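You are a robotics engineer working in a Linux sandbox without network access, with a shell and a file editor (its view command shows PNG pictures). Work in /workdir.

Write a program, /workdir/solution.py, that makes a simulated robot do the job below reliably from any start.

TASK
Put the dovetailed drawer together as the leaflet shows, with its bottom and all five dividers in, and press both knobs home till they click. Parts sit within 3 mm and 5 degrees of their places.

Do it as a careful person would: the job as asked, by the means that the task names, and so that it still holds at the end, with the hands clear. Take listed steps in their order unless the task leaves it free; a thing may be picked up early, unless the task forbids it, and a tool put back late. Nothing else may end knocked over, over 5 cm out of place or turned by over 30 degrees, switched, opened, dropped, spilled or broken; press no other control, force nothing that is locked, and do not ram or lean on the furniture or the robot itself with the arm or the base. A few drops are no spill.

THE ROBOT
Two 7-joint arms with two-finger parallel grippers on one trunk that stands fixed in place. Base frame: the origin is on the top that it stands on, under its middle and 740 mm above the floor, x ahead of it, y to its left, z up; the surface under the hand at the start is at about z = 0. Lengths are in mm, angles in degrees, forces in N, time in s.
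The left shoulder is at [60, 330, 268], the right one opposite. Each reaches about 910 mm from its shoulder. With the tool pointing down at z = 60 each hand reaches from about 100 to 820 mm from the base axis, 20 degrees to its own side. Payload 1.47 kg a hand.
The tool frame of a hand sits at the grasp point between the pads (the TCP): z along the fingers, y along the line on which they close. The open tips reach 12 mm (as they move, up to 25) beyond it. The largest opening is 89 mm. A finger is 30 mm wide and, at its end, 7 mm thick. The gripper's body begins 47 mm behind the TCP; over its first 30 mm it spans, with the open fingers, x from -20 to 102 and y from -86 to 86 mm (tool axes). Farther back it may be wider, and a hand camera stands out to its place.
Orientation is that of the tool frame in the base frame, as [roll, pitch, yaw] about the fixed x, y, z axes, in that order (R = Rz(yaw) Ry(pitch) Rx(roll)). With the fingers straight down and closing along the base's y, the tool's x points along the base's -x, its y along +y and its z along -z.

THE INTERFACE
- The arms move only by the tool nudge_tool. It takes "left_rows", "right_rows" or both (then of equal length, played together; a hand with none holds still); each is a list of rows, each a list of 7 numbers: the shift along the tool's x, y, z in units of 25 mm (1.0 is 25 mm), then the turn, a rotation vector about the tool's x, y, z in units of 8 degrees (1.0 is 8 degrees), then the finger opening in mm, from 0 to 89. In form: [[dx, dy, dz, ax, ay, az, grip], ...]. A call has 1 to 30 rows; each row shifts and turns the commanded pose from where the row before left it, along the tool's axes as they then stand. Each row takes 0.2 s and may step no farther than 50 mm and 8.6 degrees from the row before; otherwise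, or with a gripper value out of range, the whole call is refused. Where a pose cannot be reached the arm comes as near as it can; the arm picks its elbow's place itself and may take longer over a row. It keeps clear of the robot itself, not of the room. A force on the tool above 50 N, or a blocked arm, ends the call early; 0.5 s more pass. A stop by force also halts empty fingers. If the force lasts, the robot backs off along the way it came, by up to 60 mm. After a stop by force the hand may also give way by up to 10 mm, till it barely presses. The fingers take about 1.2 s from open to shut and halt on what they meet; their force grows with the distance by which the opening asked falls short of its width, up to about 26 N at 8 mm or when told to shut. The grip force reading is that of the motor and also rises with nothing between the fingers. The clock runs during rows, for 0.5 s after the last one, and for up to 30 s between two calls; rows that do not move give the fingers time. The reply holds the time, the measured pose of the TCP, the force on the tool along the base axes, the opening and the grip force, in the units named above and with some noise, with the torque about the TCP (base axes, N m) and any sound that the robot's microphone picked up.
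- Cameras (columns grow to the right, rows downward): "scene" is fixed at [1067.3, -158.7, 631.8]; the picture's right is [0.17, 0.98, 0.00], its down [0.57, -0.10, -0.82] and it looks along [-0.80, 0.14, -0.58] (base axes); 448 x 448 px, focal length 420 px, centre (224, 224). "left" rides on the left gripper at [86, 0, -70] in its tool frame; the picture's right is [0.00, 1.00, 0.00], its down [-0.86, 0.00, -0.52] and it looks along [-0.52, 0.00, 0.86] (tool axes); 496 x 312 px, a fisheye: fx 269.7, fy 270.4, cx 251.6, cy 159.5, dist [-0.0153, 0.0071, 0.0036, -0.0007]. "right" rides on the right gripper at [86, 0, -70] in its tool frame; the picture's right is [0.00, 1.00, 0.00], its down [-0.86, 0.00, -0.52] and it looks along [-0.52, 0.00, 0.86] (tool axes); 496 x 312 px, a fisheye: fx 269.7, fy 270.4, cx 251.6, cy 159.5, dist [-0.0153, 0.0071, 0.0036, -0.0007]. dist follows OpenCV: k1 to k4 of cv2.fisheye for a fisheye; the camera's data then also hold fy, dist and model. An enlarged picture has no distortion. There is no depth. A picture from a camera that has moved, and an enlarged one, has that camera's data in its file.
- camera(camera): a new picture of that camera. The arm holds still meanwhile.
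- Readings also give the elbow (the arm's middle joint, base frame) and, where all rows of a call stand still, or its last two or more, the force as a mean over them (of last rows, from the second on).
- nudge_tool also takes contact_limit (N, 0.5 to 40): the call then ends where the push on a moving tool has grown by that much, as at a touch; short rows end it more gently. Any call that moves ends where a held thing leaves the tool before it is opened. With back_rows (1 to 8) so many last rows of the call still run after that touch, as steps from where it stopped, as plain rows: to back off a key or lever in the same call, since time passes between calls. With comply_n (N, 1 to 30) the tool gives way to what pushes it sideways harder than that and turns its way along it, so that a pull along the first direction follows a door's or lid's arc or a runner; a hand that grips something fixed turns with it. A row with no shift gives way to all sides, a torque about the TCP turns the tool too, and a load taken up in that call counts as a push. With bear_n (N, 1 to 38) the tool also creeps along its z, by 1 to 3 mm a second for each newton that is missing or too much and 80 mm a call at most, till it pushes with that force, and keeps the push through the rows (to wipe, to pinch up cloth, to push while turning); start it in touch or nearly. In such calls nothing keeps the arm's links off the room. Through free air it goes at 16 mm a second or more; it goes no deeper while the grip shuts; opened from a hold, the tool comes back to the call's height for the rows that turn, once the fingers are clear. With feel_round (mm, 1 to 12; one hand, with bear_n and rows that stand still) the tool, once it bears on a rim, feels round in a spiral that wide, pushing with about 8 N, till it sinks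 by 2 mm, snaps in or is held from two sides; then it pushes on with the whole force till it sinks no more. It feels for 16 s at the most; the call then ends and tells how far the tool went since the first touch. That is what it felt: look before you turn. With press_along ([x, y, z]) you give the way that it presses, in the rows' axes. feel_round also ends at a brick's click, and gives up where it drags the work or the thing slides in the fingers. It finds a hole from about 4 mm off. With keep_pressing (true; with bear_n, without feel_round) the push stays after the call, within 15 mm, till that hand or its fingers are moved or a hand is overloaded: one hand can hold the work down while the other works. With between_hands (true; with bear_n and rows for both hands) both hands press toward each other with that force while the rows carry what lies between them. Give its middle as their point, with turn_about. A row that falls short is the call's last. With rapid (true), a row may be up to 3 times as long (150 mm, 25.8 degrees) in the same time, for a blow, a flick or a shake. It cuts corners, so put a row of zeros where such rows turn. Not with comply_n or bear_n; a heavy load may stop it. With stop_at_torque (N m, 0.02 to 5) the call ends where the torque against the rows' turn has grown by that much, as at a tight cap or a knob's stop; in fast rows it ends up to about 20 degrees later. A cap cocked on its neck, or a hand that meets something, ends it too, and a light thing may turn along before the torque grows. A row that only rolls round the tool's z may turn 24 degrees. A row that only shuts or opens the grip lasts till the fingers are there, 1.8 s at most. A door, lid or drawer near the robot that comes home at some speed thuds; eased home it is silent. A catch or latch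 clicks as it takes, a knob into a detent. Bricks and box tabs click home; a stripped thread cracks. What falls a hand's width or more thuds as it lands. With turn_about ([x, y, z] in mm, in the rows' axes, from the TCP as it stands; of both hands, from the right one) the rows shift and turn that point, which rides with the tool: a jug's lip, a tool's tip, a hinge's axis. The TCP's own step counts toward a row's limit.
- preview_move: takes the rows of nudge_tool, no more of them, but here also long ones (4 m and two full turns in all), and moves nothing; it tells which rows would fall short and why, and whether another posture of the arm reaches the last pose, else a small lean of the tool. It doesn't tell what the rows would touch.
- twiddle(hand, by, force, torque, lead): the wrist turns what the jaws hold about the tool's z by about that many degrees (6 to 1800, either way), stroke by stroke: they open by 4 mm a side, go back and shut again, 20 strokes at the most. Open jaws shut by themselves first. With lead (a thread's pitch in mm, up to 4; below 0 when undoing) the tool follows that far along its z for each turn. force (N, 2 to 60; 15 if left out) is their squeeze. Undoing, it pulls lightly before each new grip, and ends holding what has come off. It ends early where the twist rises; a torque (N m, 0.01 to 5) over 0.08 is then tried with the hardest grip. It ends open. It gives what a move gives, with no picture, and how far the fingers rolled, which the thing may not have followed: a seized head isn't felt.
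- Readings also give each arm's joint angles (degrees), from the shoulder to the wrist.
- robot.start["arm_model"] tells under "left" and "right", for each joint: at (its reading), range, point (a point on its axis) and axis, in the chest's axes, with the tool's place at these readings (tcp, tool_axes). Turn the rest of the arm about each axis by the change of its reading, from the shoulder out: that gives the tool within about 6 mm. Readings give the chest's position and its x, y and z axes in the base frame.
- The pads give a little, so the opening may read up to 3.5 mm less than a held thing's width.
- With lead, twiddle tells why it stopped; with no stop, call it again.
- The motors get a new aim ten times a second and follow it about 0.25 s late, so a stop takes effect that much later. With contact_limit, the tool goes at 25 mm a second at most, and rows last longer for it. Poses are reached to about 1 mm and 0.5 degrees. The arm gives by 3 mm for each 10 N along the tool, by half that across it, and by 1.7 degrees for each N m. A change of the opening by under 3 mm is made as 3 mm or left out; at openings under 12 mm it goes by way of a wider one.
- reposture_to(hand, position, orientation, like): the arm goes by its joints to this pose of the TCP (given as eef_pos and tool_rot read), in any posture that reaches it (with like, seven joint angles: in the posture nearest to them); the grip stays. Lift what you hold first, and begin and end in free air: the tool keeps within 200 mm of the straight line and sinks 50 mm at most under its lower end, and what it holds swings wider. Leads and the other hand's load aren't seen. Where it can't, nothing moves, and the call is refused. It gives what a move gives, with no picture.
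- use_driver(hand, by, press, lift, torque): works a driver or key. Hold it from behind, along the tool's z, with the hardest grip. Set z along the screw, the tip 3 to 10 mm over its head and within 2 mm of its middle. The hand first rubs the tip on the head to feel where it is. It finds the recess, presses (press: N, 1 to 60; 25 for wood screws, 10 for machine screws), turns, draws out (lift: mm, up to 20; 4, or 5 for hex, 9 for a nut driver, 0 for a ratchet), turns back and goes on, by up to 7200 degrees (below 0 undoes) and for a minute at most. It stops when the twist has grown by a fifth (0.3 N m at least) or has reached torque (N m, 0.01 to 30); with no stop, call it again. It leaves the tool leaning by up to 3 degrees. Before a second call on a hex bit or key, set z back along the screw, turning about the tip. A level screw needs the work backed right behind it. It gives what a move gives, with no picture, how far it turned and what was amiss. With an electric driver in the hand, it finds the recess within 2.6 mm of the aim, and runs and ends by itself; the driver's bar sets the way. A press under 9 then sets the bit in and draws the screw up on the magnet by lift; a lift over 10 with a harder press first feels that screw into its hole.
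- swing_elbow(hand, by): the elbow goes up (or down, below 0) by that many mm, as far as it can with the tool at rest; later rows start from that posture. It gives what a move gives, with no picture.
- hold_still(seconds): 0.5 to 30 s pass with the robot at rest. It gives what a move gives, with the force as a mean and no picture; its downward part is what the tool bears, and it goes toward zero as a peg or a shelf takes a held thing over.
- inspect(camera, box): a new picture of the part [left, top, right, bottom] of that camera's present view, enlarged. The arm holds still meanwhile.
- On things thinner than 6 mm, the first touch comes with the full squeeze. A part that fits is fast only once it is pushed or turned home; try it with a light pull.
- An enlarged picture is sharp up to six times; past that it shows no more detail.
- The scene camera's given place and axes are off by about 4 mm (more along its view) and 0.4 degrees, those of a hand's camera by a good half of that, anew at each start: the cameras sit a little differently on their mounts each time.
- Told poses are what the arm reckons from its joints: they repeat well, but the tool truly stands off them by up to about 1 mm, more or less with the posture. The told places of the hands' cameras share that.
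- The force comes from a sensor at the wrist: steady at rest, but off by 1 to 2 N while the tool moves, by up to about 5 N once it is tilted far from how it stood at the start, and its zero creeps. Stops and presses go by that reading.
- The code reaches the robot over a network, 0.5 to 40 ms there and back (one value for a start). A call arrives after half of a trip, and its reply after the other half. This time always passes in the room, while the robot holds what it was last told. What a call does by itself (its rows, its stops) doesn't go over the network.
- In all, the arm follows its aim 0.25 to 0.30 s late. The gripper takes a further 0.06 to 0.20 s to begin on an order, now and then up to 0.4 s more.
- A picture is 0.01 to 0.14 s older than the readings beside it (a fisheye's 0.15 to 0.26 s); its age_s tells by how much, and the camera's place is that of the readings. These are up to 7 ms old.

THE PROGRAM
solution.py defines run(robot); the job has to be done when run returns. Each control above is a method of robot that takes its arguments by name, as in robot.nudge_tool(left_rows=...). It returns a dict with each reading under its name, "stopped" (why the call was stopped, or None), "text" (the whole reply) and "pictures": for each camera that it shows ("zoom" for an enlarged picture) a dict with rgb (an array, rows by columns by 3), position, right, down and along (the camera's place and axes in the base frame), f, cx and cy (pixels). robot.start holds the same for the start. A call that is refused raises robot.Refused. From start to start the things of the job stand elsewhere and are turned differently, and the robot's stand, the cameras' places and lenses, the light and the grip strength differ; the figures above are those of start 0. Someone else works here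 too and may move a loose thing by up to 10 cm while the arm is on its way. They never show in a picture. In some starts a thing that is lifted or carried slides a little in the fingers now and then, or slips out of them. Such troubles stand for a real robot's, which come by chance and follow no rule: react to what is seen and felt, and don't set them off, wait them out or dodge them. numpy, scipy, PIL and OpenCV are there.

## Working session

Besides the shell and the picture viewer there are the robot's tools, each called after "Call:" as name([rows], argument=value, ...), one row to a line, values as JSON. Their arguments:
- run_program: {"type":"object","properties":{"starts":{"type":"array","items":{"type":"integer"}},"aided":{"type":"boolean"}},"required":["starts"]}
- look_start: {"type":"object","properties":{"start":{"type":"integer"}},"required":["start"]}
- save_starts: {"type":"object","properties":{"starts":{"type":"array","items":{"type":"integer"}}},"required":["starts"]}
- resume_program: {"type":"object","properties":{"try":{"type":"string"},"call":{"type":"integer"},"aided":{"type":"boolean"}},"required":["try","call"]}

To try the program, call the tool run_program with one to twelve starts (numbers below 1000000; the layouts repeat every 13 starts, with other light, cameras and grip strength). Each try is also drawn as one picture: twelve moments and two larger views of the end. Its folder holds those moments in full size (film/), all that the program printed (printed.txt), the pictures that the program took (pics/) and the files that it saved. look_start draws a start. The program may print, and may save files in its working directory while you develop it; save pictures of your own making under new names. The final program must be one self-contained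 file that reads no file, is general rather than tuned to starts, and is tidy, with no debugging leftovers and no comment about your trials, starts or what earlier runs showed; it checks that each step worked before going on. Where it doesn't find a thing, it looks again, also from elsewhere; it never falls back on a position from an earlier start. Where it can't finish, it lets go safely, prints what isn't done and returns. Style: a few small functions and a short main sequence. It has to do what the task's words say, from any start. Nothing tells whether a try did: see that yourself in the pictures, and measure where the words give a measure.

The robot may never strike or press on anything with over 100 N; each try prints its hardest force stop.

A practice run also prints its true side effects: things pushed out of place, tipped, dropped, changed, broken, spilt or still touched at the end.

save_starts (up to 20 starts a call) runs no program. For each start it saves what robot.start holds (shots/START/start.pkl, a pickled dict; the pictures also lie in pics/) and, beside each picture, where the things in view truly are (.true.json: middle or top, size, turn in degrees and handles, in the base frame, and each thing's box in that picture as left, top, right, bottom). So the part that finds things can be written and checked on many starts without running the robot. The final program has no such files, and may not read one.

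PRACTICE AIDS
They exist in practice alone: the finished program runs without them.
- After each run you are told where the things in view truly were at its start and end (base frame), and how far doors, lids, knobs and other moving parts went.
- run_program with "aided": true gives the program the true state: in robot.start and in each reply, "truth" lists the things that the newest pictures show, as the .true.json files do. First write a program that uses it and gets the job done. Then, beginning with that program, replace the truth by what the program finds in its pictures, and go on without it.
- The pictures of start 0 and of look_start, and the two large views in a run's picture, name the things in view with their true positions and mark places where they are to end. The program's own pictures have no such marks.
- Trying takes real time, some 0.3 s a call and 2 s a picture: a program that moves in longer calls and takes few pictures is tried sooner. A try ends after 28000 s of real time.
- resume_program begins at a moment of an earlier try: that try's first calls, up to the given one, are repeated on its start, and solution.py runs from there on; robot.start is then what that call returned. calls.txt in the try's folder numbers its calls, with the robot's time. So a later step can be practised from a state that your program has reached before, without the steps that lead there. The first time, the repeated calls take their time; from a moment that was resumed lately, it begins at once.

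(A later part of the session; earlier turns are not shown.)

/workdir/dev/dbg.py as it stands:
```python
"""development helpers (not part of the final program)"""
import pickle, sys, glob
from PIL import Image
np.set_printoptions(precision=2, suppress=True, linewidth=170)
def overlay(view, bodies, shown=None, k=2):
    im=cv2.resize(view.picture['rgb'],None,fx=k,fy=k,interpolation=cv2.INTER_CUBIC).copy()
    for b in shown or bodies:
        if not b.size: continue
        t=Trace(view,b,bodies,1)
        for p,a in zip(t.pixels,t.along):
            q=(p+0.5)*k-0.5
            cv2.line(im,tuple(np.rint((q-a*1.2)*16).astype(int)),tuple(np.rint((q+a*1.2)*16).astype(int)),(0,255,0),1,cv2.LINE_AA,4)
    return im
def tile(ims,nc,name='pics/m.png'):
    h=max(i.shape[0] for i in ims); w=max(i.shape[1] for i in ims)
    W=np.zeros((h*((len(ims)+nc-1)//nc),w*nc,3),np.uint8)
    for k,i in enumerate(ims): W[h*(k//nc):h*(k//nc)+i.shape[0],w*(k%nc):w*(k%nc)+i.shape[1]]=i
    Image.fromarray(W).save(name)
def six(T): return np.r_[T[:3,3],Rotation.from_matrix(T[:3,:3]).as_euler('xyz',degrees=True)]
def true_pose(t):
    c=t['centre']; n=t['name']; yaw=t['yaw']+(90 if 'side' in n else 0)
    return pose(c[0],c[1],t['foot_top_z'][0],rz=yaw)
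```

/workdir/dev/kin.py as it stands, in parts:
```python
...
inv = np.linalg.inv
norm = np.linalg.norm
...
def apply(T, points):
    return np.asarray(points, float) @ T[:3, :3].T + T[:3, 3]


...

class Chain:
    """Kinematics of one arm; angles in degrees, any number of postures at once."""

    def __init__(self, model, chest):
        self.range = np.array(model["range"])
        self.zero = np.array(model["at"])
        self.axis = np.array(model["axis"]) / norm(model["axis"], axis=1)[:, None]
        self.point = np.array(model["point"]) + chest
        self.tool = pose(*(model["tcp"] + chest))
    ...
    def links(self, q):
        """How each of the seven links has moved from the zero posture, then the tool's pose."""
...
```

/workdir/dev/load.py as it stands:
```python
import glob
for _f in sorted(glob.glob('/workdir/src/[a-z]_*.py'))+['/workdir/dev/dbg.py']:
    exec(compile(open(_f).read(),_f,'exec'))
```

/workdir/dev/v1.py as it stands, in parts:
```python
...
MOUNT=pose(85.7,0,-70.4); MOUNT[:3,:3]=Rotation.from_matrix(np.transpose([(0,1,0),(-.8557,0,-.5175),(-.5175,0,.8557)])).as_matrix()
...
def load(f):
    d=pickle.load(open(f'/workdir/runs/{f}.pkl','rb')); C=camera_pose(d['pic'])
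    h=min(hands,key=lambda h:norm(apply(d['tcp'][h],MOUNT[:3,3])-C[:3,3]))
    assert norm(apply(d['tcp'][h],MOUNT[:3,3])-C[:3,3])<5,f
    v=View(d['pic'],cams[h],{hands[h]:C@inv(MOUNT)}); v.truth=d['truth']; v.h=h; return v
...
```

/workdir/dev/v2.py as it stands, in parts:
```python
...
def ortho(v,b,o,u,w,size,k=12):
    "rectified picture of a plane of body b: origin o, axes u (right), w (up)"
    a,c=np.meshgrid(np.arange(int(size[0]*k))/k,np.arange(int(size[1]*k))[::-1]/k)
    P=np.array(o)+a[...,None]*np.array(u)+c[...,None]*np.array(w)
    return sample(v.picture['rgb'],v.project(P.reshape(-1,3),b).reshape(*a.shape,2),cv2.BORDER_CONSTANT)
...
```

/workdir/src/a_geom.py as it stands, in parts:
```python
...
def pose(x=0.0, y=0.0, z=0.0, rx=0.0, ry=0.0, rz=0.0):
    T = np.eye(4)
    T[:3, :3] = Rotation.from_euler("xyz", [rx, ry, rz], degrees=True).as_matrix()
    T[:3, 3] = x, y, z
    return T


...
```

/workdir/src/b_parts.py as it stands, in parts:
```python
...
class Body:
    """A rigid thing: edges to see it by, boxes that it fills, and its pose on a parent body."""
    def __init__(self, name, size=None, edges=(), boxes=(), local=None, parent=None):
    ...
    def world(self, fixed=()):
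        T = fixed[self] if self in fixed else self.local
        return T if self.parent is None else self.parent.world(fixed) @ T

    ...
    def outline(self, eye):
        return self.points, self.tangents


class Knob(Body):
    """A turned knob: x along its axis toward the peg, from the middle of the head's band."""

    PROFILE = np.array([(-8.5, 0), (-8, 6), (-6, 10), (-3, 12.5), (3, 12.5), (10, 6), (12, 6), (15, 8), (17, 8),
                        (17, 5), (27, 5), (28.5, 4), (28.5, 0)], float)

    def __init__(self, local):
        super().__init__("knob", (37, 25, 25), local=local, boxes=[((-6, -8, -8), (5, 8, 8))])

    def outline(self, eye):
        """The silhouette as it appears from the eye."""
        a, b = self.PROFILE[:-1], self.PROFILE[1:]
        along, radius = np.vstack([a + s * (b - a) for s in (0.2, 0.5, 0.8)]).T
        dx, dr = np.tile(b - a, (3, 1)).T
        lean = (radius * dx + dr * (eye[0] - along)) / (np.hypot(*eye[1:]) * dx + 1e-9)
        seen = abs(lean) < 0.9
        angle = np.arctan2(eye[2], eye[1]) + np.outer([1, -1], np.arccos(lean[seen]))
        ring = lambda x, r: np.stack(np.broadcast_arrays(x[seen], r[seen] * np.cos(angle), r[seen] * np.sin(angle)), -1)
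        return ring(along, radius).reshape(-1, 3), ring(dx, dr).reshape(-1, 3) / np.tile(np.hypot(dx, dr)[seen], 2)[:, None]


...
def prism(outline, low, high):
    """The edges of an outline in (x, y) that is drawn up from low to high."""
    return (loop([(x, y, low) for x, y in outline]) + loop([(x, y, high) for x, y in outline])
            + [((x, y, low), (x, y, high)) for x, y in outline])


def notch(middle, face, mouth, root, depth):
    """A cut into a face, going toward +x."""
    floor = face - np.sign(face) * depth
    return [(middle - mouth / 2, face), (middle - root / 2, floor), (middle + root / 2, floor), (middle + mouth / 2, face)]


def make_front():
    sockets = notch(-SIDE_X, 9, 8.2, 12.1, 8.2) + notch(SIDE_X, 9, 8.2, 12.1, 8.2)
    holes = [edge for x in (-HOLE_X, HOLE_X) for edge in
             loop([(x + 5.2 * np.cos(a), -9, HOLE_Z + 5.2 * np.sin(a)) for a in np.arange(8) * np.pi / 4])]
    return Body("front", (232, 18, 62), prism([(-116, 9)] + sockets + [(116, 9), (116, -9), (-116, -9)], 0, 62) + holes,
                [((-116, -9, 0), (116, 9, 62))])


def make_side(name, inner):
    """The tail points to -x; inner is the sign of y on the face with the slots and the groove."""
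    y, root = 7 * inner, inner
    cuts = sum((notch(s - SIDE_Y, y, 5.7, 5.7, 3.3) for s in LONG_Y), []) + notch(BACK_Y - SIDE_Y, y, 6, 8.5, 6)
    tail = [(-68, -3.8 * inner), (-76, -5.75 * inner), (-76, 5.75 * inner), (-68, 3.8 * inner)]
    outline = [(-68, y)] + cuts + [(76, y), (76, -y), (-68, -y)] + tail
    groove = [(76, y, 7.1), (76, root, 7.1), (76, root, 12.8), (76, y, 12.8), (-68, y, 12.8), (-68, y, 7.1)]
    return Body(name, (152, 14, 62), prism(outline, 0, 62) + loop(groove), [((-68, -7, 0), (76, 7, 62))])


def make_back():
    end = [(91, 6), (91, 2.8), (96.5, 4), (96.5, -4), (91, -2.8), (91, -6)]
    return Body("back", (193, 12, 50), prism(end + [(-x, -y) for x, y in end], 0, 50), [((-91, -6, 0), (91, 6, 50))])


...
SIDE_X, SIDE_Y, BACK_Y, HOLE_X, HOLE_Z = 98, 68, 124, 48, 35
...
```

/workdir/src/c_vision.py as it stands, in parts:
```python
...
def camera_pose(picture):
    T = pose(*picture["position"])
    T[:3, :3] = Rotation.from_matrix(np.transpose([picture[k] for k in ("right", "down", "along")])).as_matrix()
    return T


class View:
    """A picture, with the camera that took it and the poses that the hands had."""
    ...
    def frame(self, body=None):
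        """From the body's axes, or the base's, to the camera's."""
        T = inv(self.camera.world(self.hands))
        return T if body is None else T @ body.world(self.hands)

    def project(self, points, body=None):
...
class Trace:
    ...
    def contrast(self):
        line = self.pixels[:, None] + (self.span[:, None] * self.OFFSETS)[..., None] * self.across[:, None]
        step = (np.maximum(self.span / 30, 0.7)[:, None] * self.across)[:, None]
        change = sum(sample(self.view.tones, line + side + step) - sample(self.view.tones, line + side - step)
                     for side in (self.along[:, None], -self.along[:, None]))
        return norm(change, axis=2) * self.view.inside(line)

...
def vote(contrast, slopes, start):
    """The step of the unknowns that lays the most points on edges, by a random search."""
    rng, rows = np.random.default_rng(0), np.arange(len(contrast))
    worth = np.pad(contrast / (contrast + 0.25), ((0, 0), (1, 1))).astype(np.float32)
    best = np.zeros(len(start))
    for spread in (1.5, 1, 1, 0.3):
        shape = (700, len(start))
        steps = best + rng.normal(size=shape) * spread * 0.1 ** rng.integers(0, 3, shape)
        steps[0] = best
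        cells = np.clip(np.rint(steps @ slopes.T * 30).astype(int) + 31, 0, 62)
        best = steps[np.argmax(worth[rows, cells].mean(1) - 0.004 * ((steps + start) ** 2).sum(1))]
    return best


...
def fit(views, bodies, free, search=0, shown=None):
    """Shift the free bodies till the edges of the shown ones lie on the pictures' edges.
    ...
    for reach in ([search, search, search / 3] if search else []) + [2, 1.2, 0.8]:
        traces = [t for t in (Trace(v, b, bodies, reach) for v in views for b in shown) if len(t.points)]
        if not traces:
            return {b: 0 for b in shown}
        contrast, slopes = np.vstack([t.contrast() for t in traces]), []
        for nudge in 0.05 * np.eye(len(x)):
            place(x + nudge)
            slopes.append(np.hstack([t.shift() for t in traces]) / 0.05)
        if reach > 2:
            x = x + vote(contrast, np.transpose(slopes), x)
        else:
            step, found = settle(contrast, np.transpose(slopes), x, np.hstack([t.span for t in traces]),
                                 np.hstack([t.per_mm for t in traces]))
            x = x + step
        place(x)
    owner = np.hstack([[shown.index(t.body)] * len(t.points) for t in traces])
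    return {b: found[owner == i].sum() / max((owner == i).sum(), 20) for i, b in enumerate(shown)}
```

View /workdir/pics/m.png

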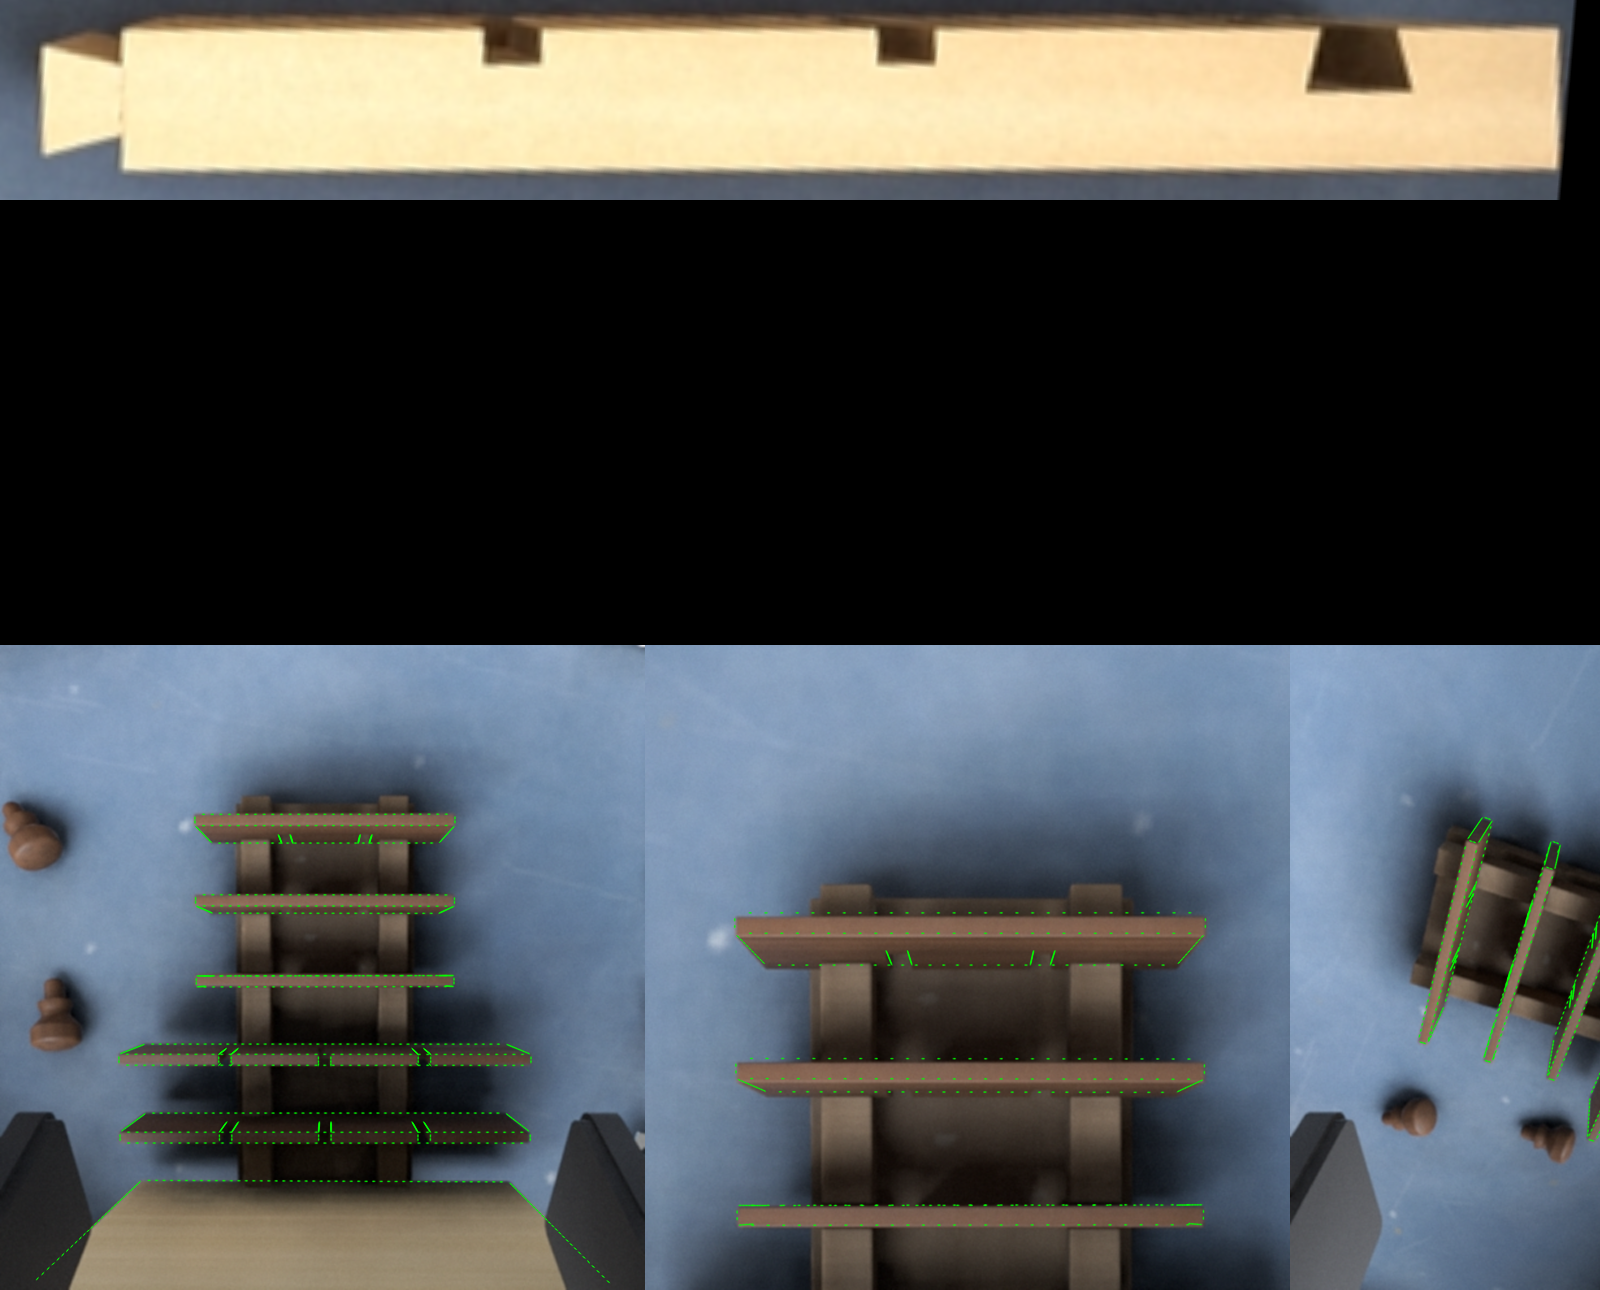

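```bash
cd /workdir && python3 - <<'E'
s=open('/workdir/src/b_parts.py').read()
s=s.replace("notch(BACK_Y - SIDE_Y, y, 6, 8.5, 6)","notch(BACK_Y - SIDE_Y, y, 7.5, 10.3, 6.2)").replace("notch(s - SIDE_Y, y, 5.7, 5.7, 3.3)","notch(s - SIDE_Y, y, 5.6, 5.6, 3.3)")
s=s.replace("[(91, 6), (91, 2.8), (96.5, 4), (96.5, -4), (91, -2.8), (91, -6)]","[(90.8, 6), (90.8, 3.4), (96.5, 4.7), (96.5, -4.7), (90.8, -3.4), (90.8, -6)]")
s=s.replace("notch(-SIDE_X, 9, 8.2, 12.1, 8.2) + notch(SIDE_X, 9, 8.2, 12.1, 8.2)","notch(-SIDE_X, 9, 8, 11.8, 8.2) + notch(SIDE_X, 9, 8, 11.8, 8.2)")
open('/workdir/src/b_parts.py','w').write(s)
s=open('/workdir/src/c_vision.py').read()
s=s.replace("""        if reach > 2:
            x = x + vote(contrast, np.transpose(slopes), x)
""","""        if reach > 2:
            for mine in (np.nonzero(unsure)[0] == k for k in range(len(free))):
                x[mine] += vote(contrast, np.transpose(slopes)[:, mine], x[mine])
""")
s=s.replace("""    rng, rows = np.random.default_rng(0), np.arange(len(contrast))
    worth = np.pad(contrast / (contrast + 0.25), ((0, 0), (1, 1))).astype(np.float32)
""","""    moving = slopes.any(1)
    if not moving.any():
        return 0
    rng, rows, slopes = np.random.default_rng(0), np.arange(moving.sum()), slopes[moving]
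    worth = np.pad(contrast[moving] / (contrast[moving] + 0.25), ((0, 0), (1, 1)))
""")
open('/workdir/src/c_vision.py','w').write(s)
E
cat > dev/v4.py <<'E'
exec(open('/workdir/dev/v2.py').read().split("if __name__=='__main__':\n    for s")[0])
cams['left'].local=MOUNT@pose(1.36,-1.09,-0.49,-0.1,-0.03,-0.22)
vs=[load('008_start9/'+n) for n in 'knob knob_0 knob2 knob2_0'.split()]
best=None
for yaw in range(0,360,30):
    base=Body('b',local=pose(280,30,0,rz=yaw)); k=Knob(pose(z=12.9,ry=15)); k.parent=base
    r=fit([vs[1]],[k],{base:(5,5,0,0,0,15)},search=8)[k]
    if best is None or r>best[0]: best=r,base,k
r,base,k=best; print(r,six(base.local))
print(fit([vs[1],vs[3]],[k],{k:(1,1,1,0,2,3)},search=3)[k],six(k.world()))
ims=[overlay(v,[k],k=1.3) for v in (vs[1],vs[3])]
for v in (vs[1],vs[3]):
    eye=inv(v.frame(k))[:3,3]; print(eye); u=np.array([0,-eye[2],eye[1]]); u/=norm(u)
    im=ortho(v,k,np.array([-12,0,0])-15*u,(1,0,0),u,(44,30),14).copy()
    for x in range(-10,32,5): cv2.line(im,((x+12)*14,0),((x+12)*14,420),(255,255,0) if x else (255,0,0),1)
    for y in range(0,31,5): cv2.line(im,(0,y*14),(700,y*14),(255,255,0),1)
    ims.append(im)
tile(ims,2)
E
python3 dev/v4.py
```

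```text
0.28 [282.19  37.3    0.     0.     0.    45.13]
0.23076923076923078 [282.24  37.32  13.67   0.15  15.21  45.71]
[-62.08   8.22 177.49]
[-121.65  109.68  101.88]
```

View /workdir/pics/m.png

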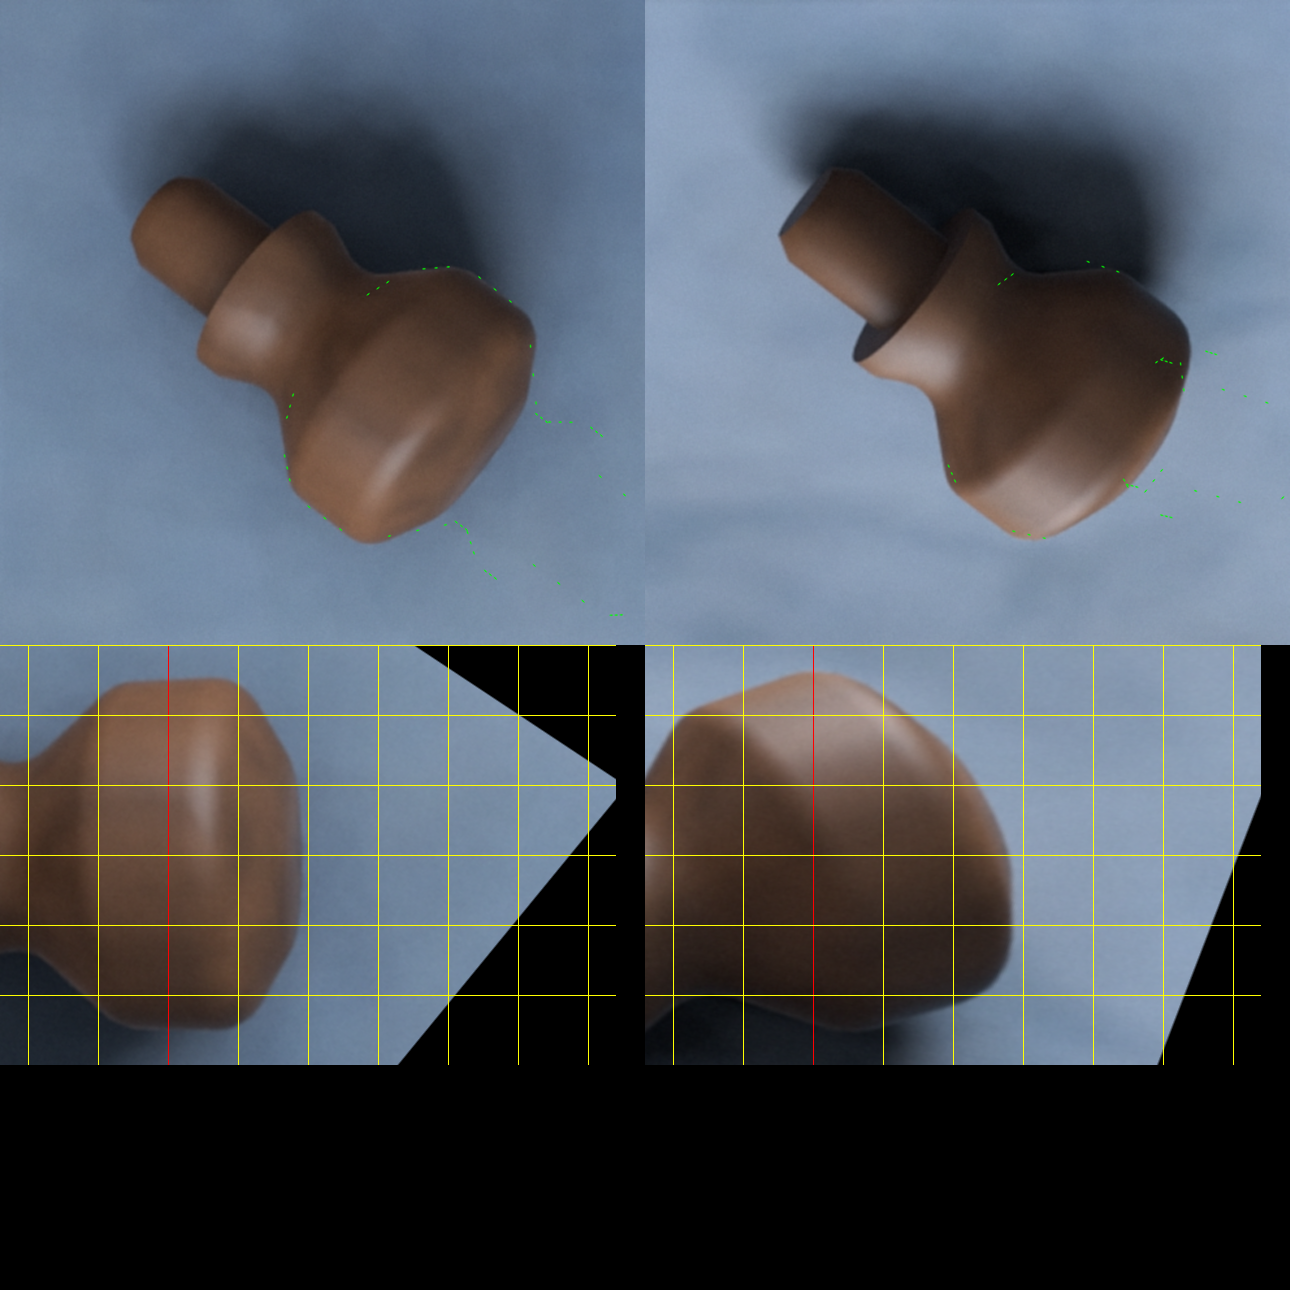

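```bash
cd /workdir && cat > dev/v4.py <<'E'
exec(open('/workdir/dev/v2.py').read().split("if __name__=='__main__':\n    for s")[0])
cams['left'].local=MOUNT@pose(1.36,-1.09,-0.49,-0.1,-0.03,-0.22)
vs=[load('008_start9/'+n) for n in 'knob knob_0 knob2 knob2_0'.split()]
base=Body('b',local=pose(282.2,37.3,0,rz=225.5)); k=Knob(pose(z=12.9,ry=15)); k.parent=base
print(fit([vs[1],vs[3]],[k],{k:(1,1,1,0,2,3)},search=3)[k],six(k.world()))
ims=[]
for v in (vs[1],vs[3]):
    eye=inv(v.frame(k))[:3,3]; print(eye); u=np.array([0,-eye[2],eye[1]]); u/=norm(u)
    im=ortho(v,k,np.array([-10,0,0])-15*u,(1,0,0),u,(42,30),18).copy()
    for x in range(-10,32,5): cv2.line(im,((x+10)*18,0),((x+10)*18,540),(255,255,0) if x else (255,0,0),1)
    for y in range(0,31,5): cv2.line(im,(0,y*18),(800,y*18),(255,255,0),1)
    P,_=k.outline(eye); t=-(eye@np.cross((1,0,0),u))/((P-eye)@np.cross((1,0,0),u)); Q=eye+(P-eye)*t[:,None]
    for q in Q: cv2.circle(im,(int((q[0]+10)*18),int((15-q@u)*18)),2,(0,255,0),-1)
    ims.append(im)
tile(ims,2)
E
python3 dev/v4.py
```

```text
0.5648148148148148 [ 282.43   37.58   13.76    0.13   14.78 -133.99]
[-34.65  -7.36 184.78]
[  54.08 -109.5   149.38]
```

View /workdir/pics/m.png

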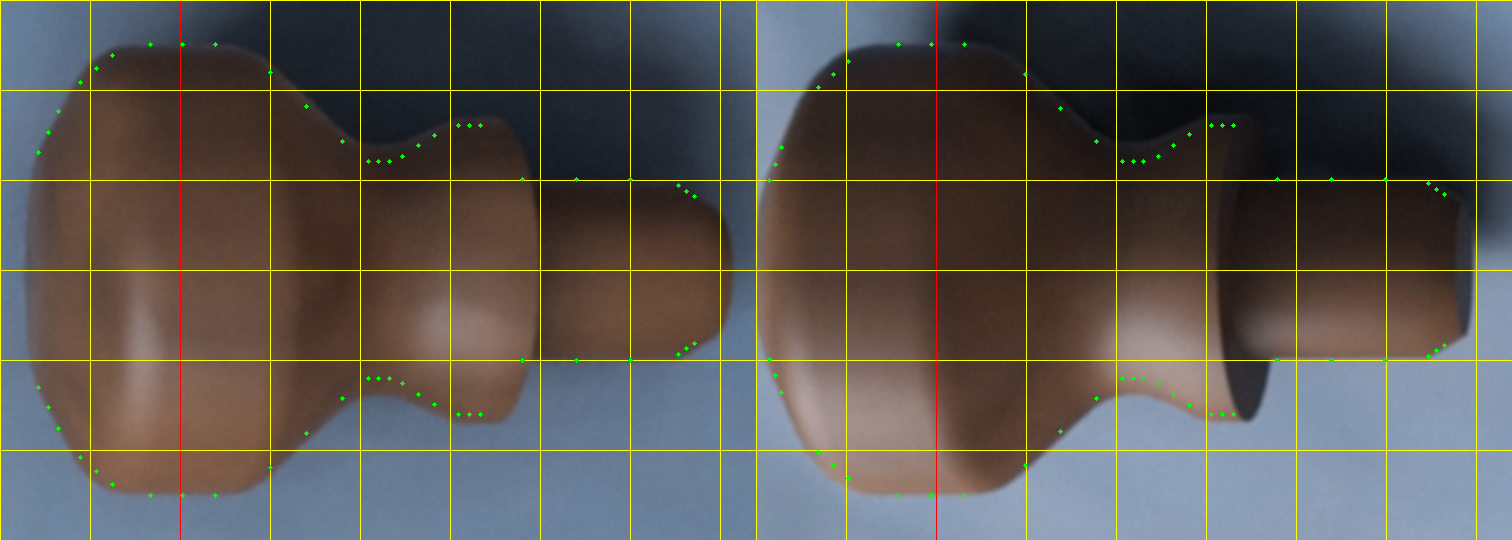

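```bash
cd /workdir && python3 - <<'E'
s=open('/workdir/src/b_parts.py').read()
a=s.index("    PROFILE ="); b=s.index("    def __init__(self, local):")
s=s[:a]+"""    PROFILE = np.array([(-7.5, 4), (-6.3, 8.5), (-3.6, 12.4), (3.4, 12.4), (9.6, 7.1), (12, 7), (15.2, 8.4), (17.5, 8.4),
                        (17.5, 4.85), (27.5, 4.85), (29.5, 3.6)])

"""+s[b:]
open('/workdir/src/b_parts.py','w').write(s)
k=open('/workdir/dev/kin.py').read()
open('/workdir/src/d_chain.py','w').write("# ---------------------------------------------------------------- the arms\n\n"+k[k.index('class Chain'):]+"\n\n")
E
cat > dev/v5.py <<'E'
exec(open('/workdir/dev/load.py').read())
ims=[]
for s in (0,8):
    r=pickle.load(open(f'shots/{s}/start.pkl','rb'))
    p=r['pictures']['scene']; v=View(p,Body('c',local=camera_pose(p)),{})
    im=cv2.resize(p['rgb'],None,fx=2,fy=2)
    for h in('left','right'):
        c=Chain(r['arm_model'][h],np.array(r['chest position']))
        if s==0: print(c.point-c.point[0],c.axis,c.range.T,c.tool)
        M=c.links(np.array([r[h+'_joint angles']]))[0]
        P=c.point
        S=[]
        for link,a,b,rad,n in((0,P[1]*(1,1,0),P[1],65,4),(1,P[1],P[2],62,5),(2,P[2],P[3],70,2),(3,P[3],P[5],55,6),(5,P[5],P[6]+(0,0,-97),55,2),(5,P[6]+(0,0,-97),P[6],48,3)):
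            S+=[(apply(M[link],a+(b-a)*t),rad) for t in np.linspace(0,1,n)]
        hh,t=44.5,12.4
        G=[(x,k*(hh+5.5),t-z,6) for x in(-9,9) for z in(5,17,29) for k in(-1,1)]+[(0,k*(hh+16),t-45,13) for k in(-1,1)]+[(0,k*(hh+26),t-68,16) for k in(-1,1)]+[(0,y,-70,23) for y in(-28,0,28)]+[(0,15,-105,40),(0,-15,-105,40),(86,0,-70,22),(55,0,-95,22),(-55,0,-110,22)]
        S+=[(apply(M[7],g[:3]),g[3]) for g in G]
        for q,rad in S:
            u=v.project([q])[0]*2; cv2.circle(im,tuple(u.astype(int)),int(2*rad*p['f']/apply(v.frame(),q)[2]),(255,0,0),1,cv2.LINE_AA)
    for z in range(0,700,50):
        q=np.array([0,0,z]);u=v.project([q])[0]*2; cv2.circle(im,tuple(u.astype(int)),int(2*20*p['f']/apply(v.frame(),q)[2]),(0,255,0),1,cv2.LINE_AA)
    ims.append(im[:600])
tile(ims,2)
E
python3 dev/v5.py
```

```text
[[   0.      0.      0.  ]
 [  -0.      0.      0.  ]
 [  -0.01    0.02  293.02]
 [  52.54    0.04  293.05]
 [ -24.91    0.03  635.54]
 [ -24.91    0.03  635.54]
 [-100.94   -0.04  732.56]] [[ 0.  0. -1.]
 [ 0.  1. -0.]
 [-0. -0. -1.]
 [-0.  1. -0.]
 [ 0. -0. -1.]
 [-0.  1.  0.]
 [-0. -0. -1.]] [[-175. -116. -175.   -3. -175.  -95. -175.]
 [ 175.  118.  175.  181.  175.  178.  175.]] [[  -1.      0.      0.    -40.9 ]
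 [  -0.     -1.      0.    330.07]
 [   0.      0.      1.   1150.36]
 [   0.      0.      0.      1.  ]]
[[   0.      0.      0.  ]
 [   0.      0.      0.  ]
 [   0.03    0.02  293.07]
 [  52.53    0.05  293.03]
 [ -24.99    0.04  635.52]
 [ -24.99    0.04  635.52]
 [-100.95    0.01  732.62]] [[ 0.  0.  1.]
 [ 0.  1.  0.]
 [ 0. -0.  1.]
 [ 0.  1.  0.]
 [ 0.  0.  1.]
 [ 0.  1. -0.]
 [ 0.  0.  1.]] [[-175. -116. -175.   -3. -175.  -95. -175.]
 [ 175.  118.  175.  181.  175.  178.  175.]] [[  -1.     -0.      0.    -40.93]
 [   0.     -1.      0.   -329.9 ]
 [   0.      0.      1.   1150.42]
 [   0.      0.      0.      1.  ]]
```

View /workdir/pics/m.png

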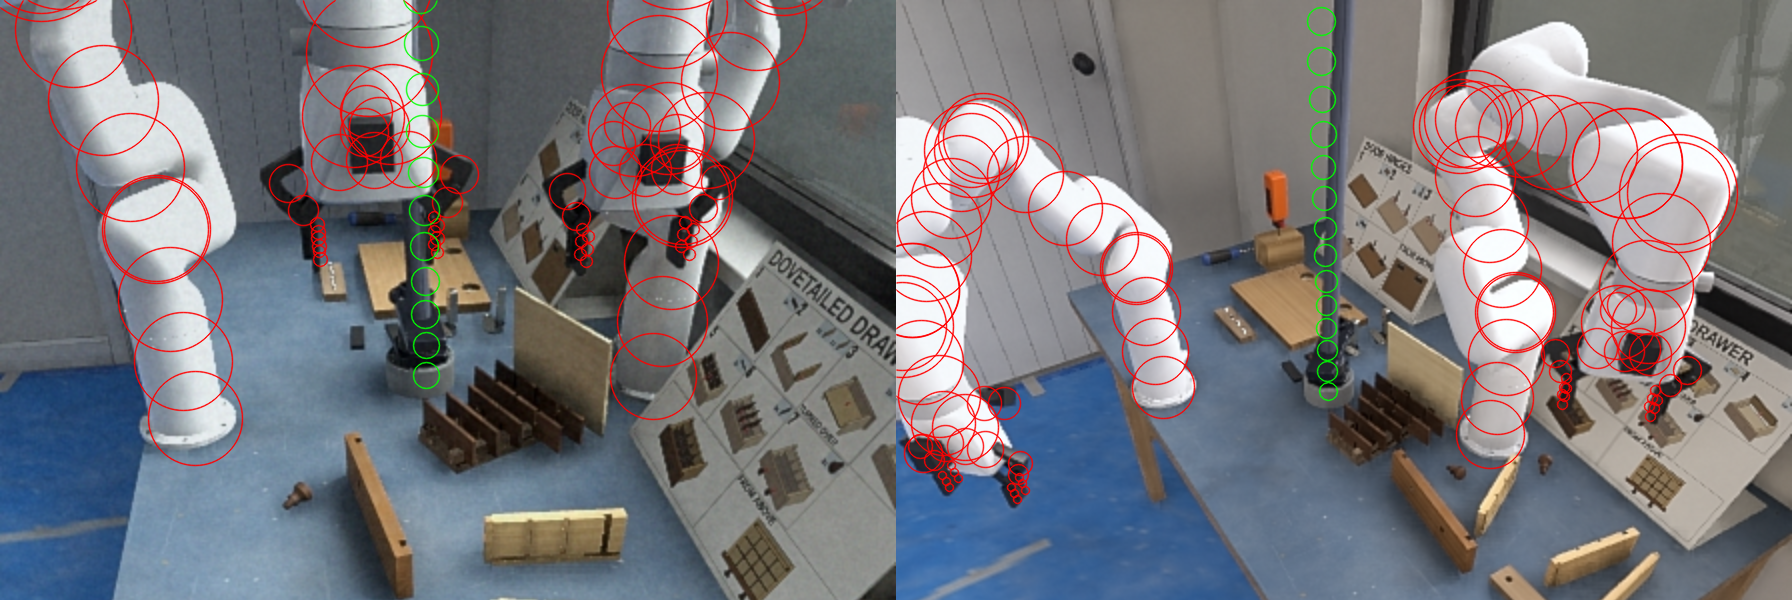

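```bash
cd /workdir && cat > dev/v6.py <<'E'
exec(open('/workdir/dev/load.py').read())
ims=[]
post=Body('post',(1,1,1),prism([(-45,-45),(85,-45),(85,45),(-45,45)],0,130)+prism([(-5,-25),(50,-25),(50,25),(-5,25)],130,400))
for s,n in ((13,'left1'),(14,'right0'),(16,'right0'),(17,'left1'),(21,'left1'),(21,'right0'),(24,'right1'),(25,'left0')):
    r=pickle.load(open(f'runs/013_start{s}/v_{n}.pkl','rb')); p=list(r['pictures'].values())[0]
    v=View(p,Body('c',local=camera_pose(p)),{})
    c=v.tones[...,1]/1.3
    im=cv2.applyColorMap(np.clip(128+c*128,0,255).astype(np.uint8),cv2.COLORMAP_JET)[...,::-1].copy()
    b=c[c<-0.12]; print(s,n,np.percentile(b,[10,25,50,75,90]))
    ims+=[overlay(v,[post],k=1),im]
tile(ims,4)
E
python3 dev/v6.py
```

```text
13 left1 [-0.34 -0.32 -0.29 -0.23 -0.2 ]
14 right0 [-0.48 -0.24 -0.21 -0.19 -0.17]
16 right0 [-0.61 -0.18 -0.15 -0.13 -0.13]
17 left1 [-0.22 -0.2  -0.18 -0.16 -0.15]
21 left1 [-0.68 -0.29 -0.26 -0.23 -0.19]
21 right0 [-0.75 -0.55 -0.28 -0.24 -0.21]
24 right1 [-0.67 -0.58 -0.16 -0.14 -0.13]
25 left0 [-0.22 -0.19 -0.17 -0.15 -0.14]
```

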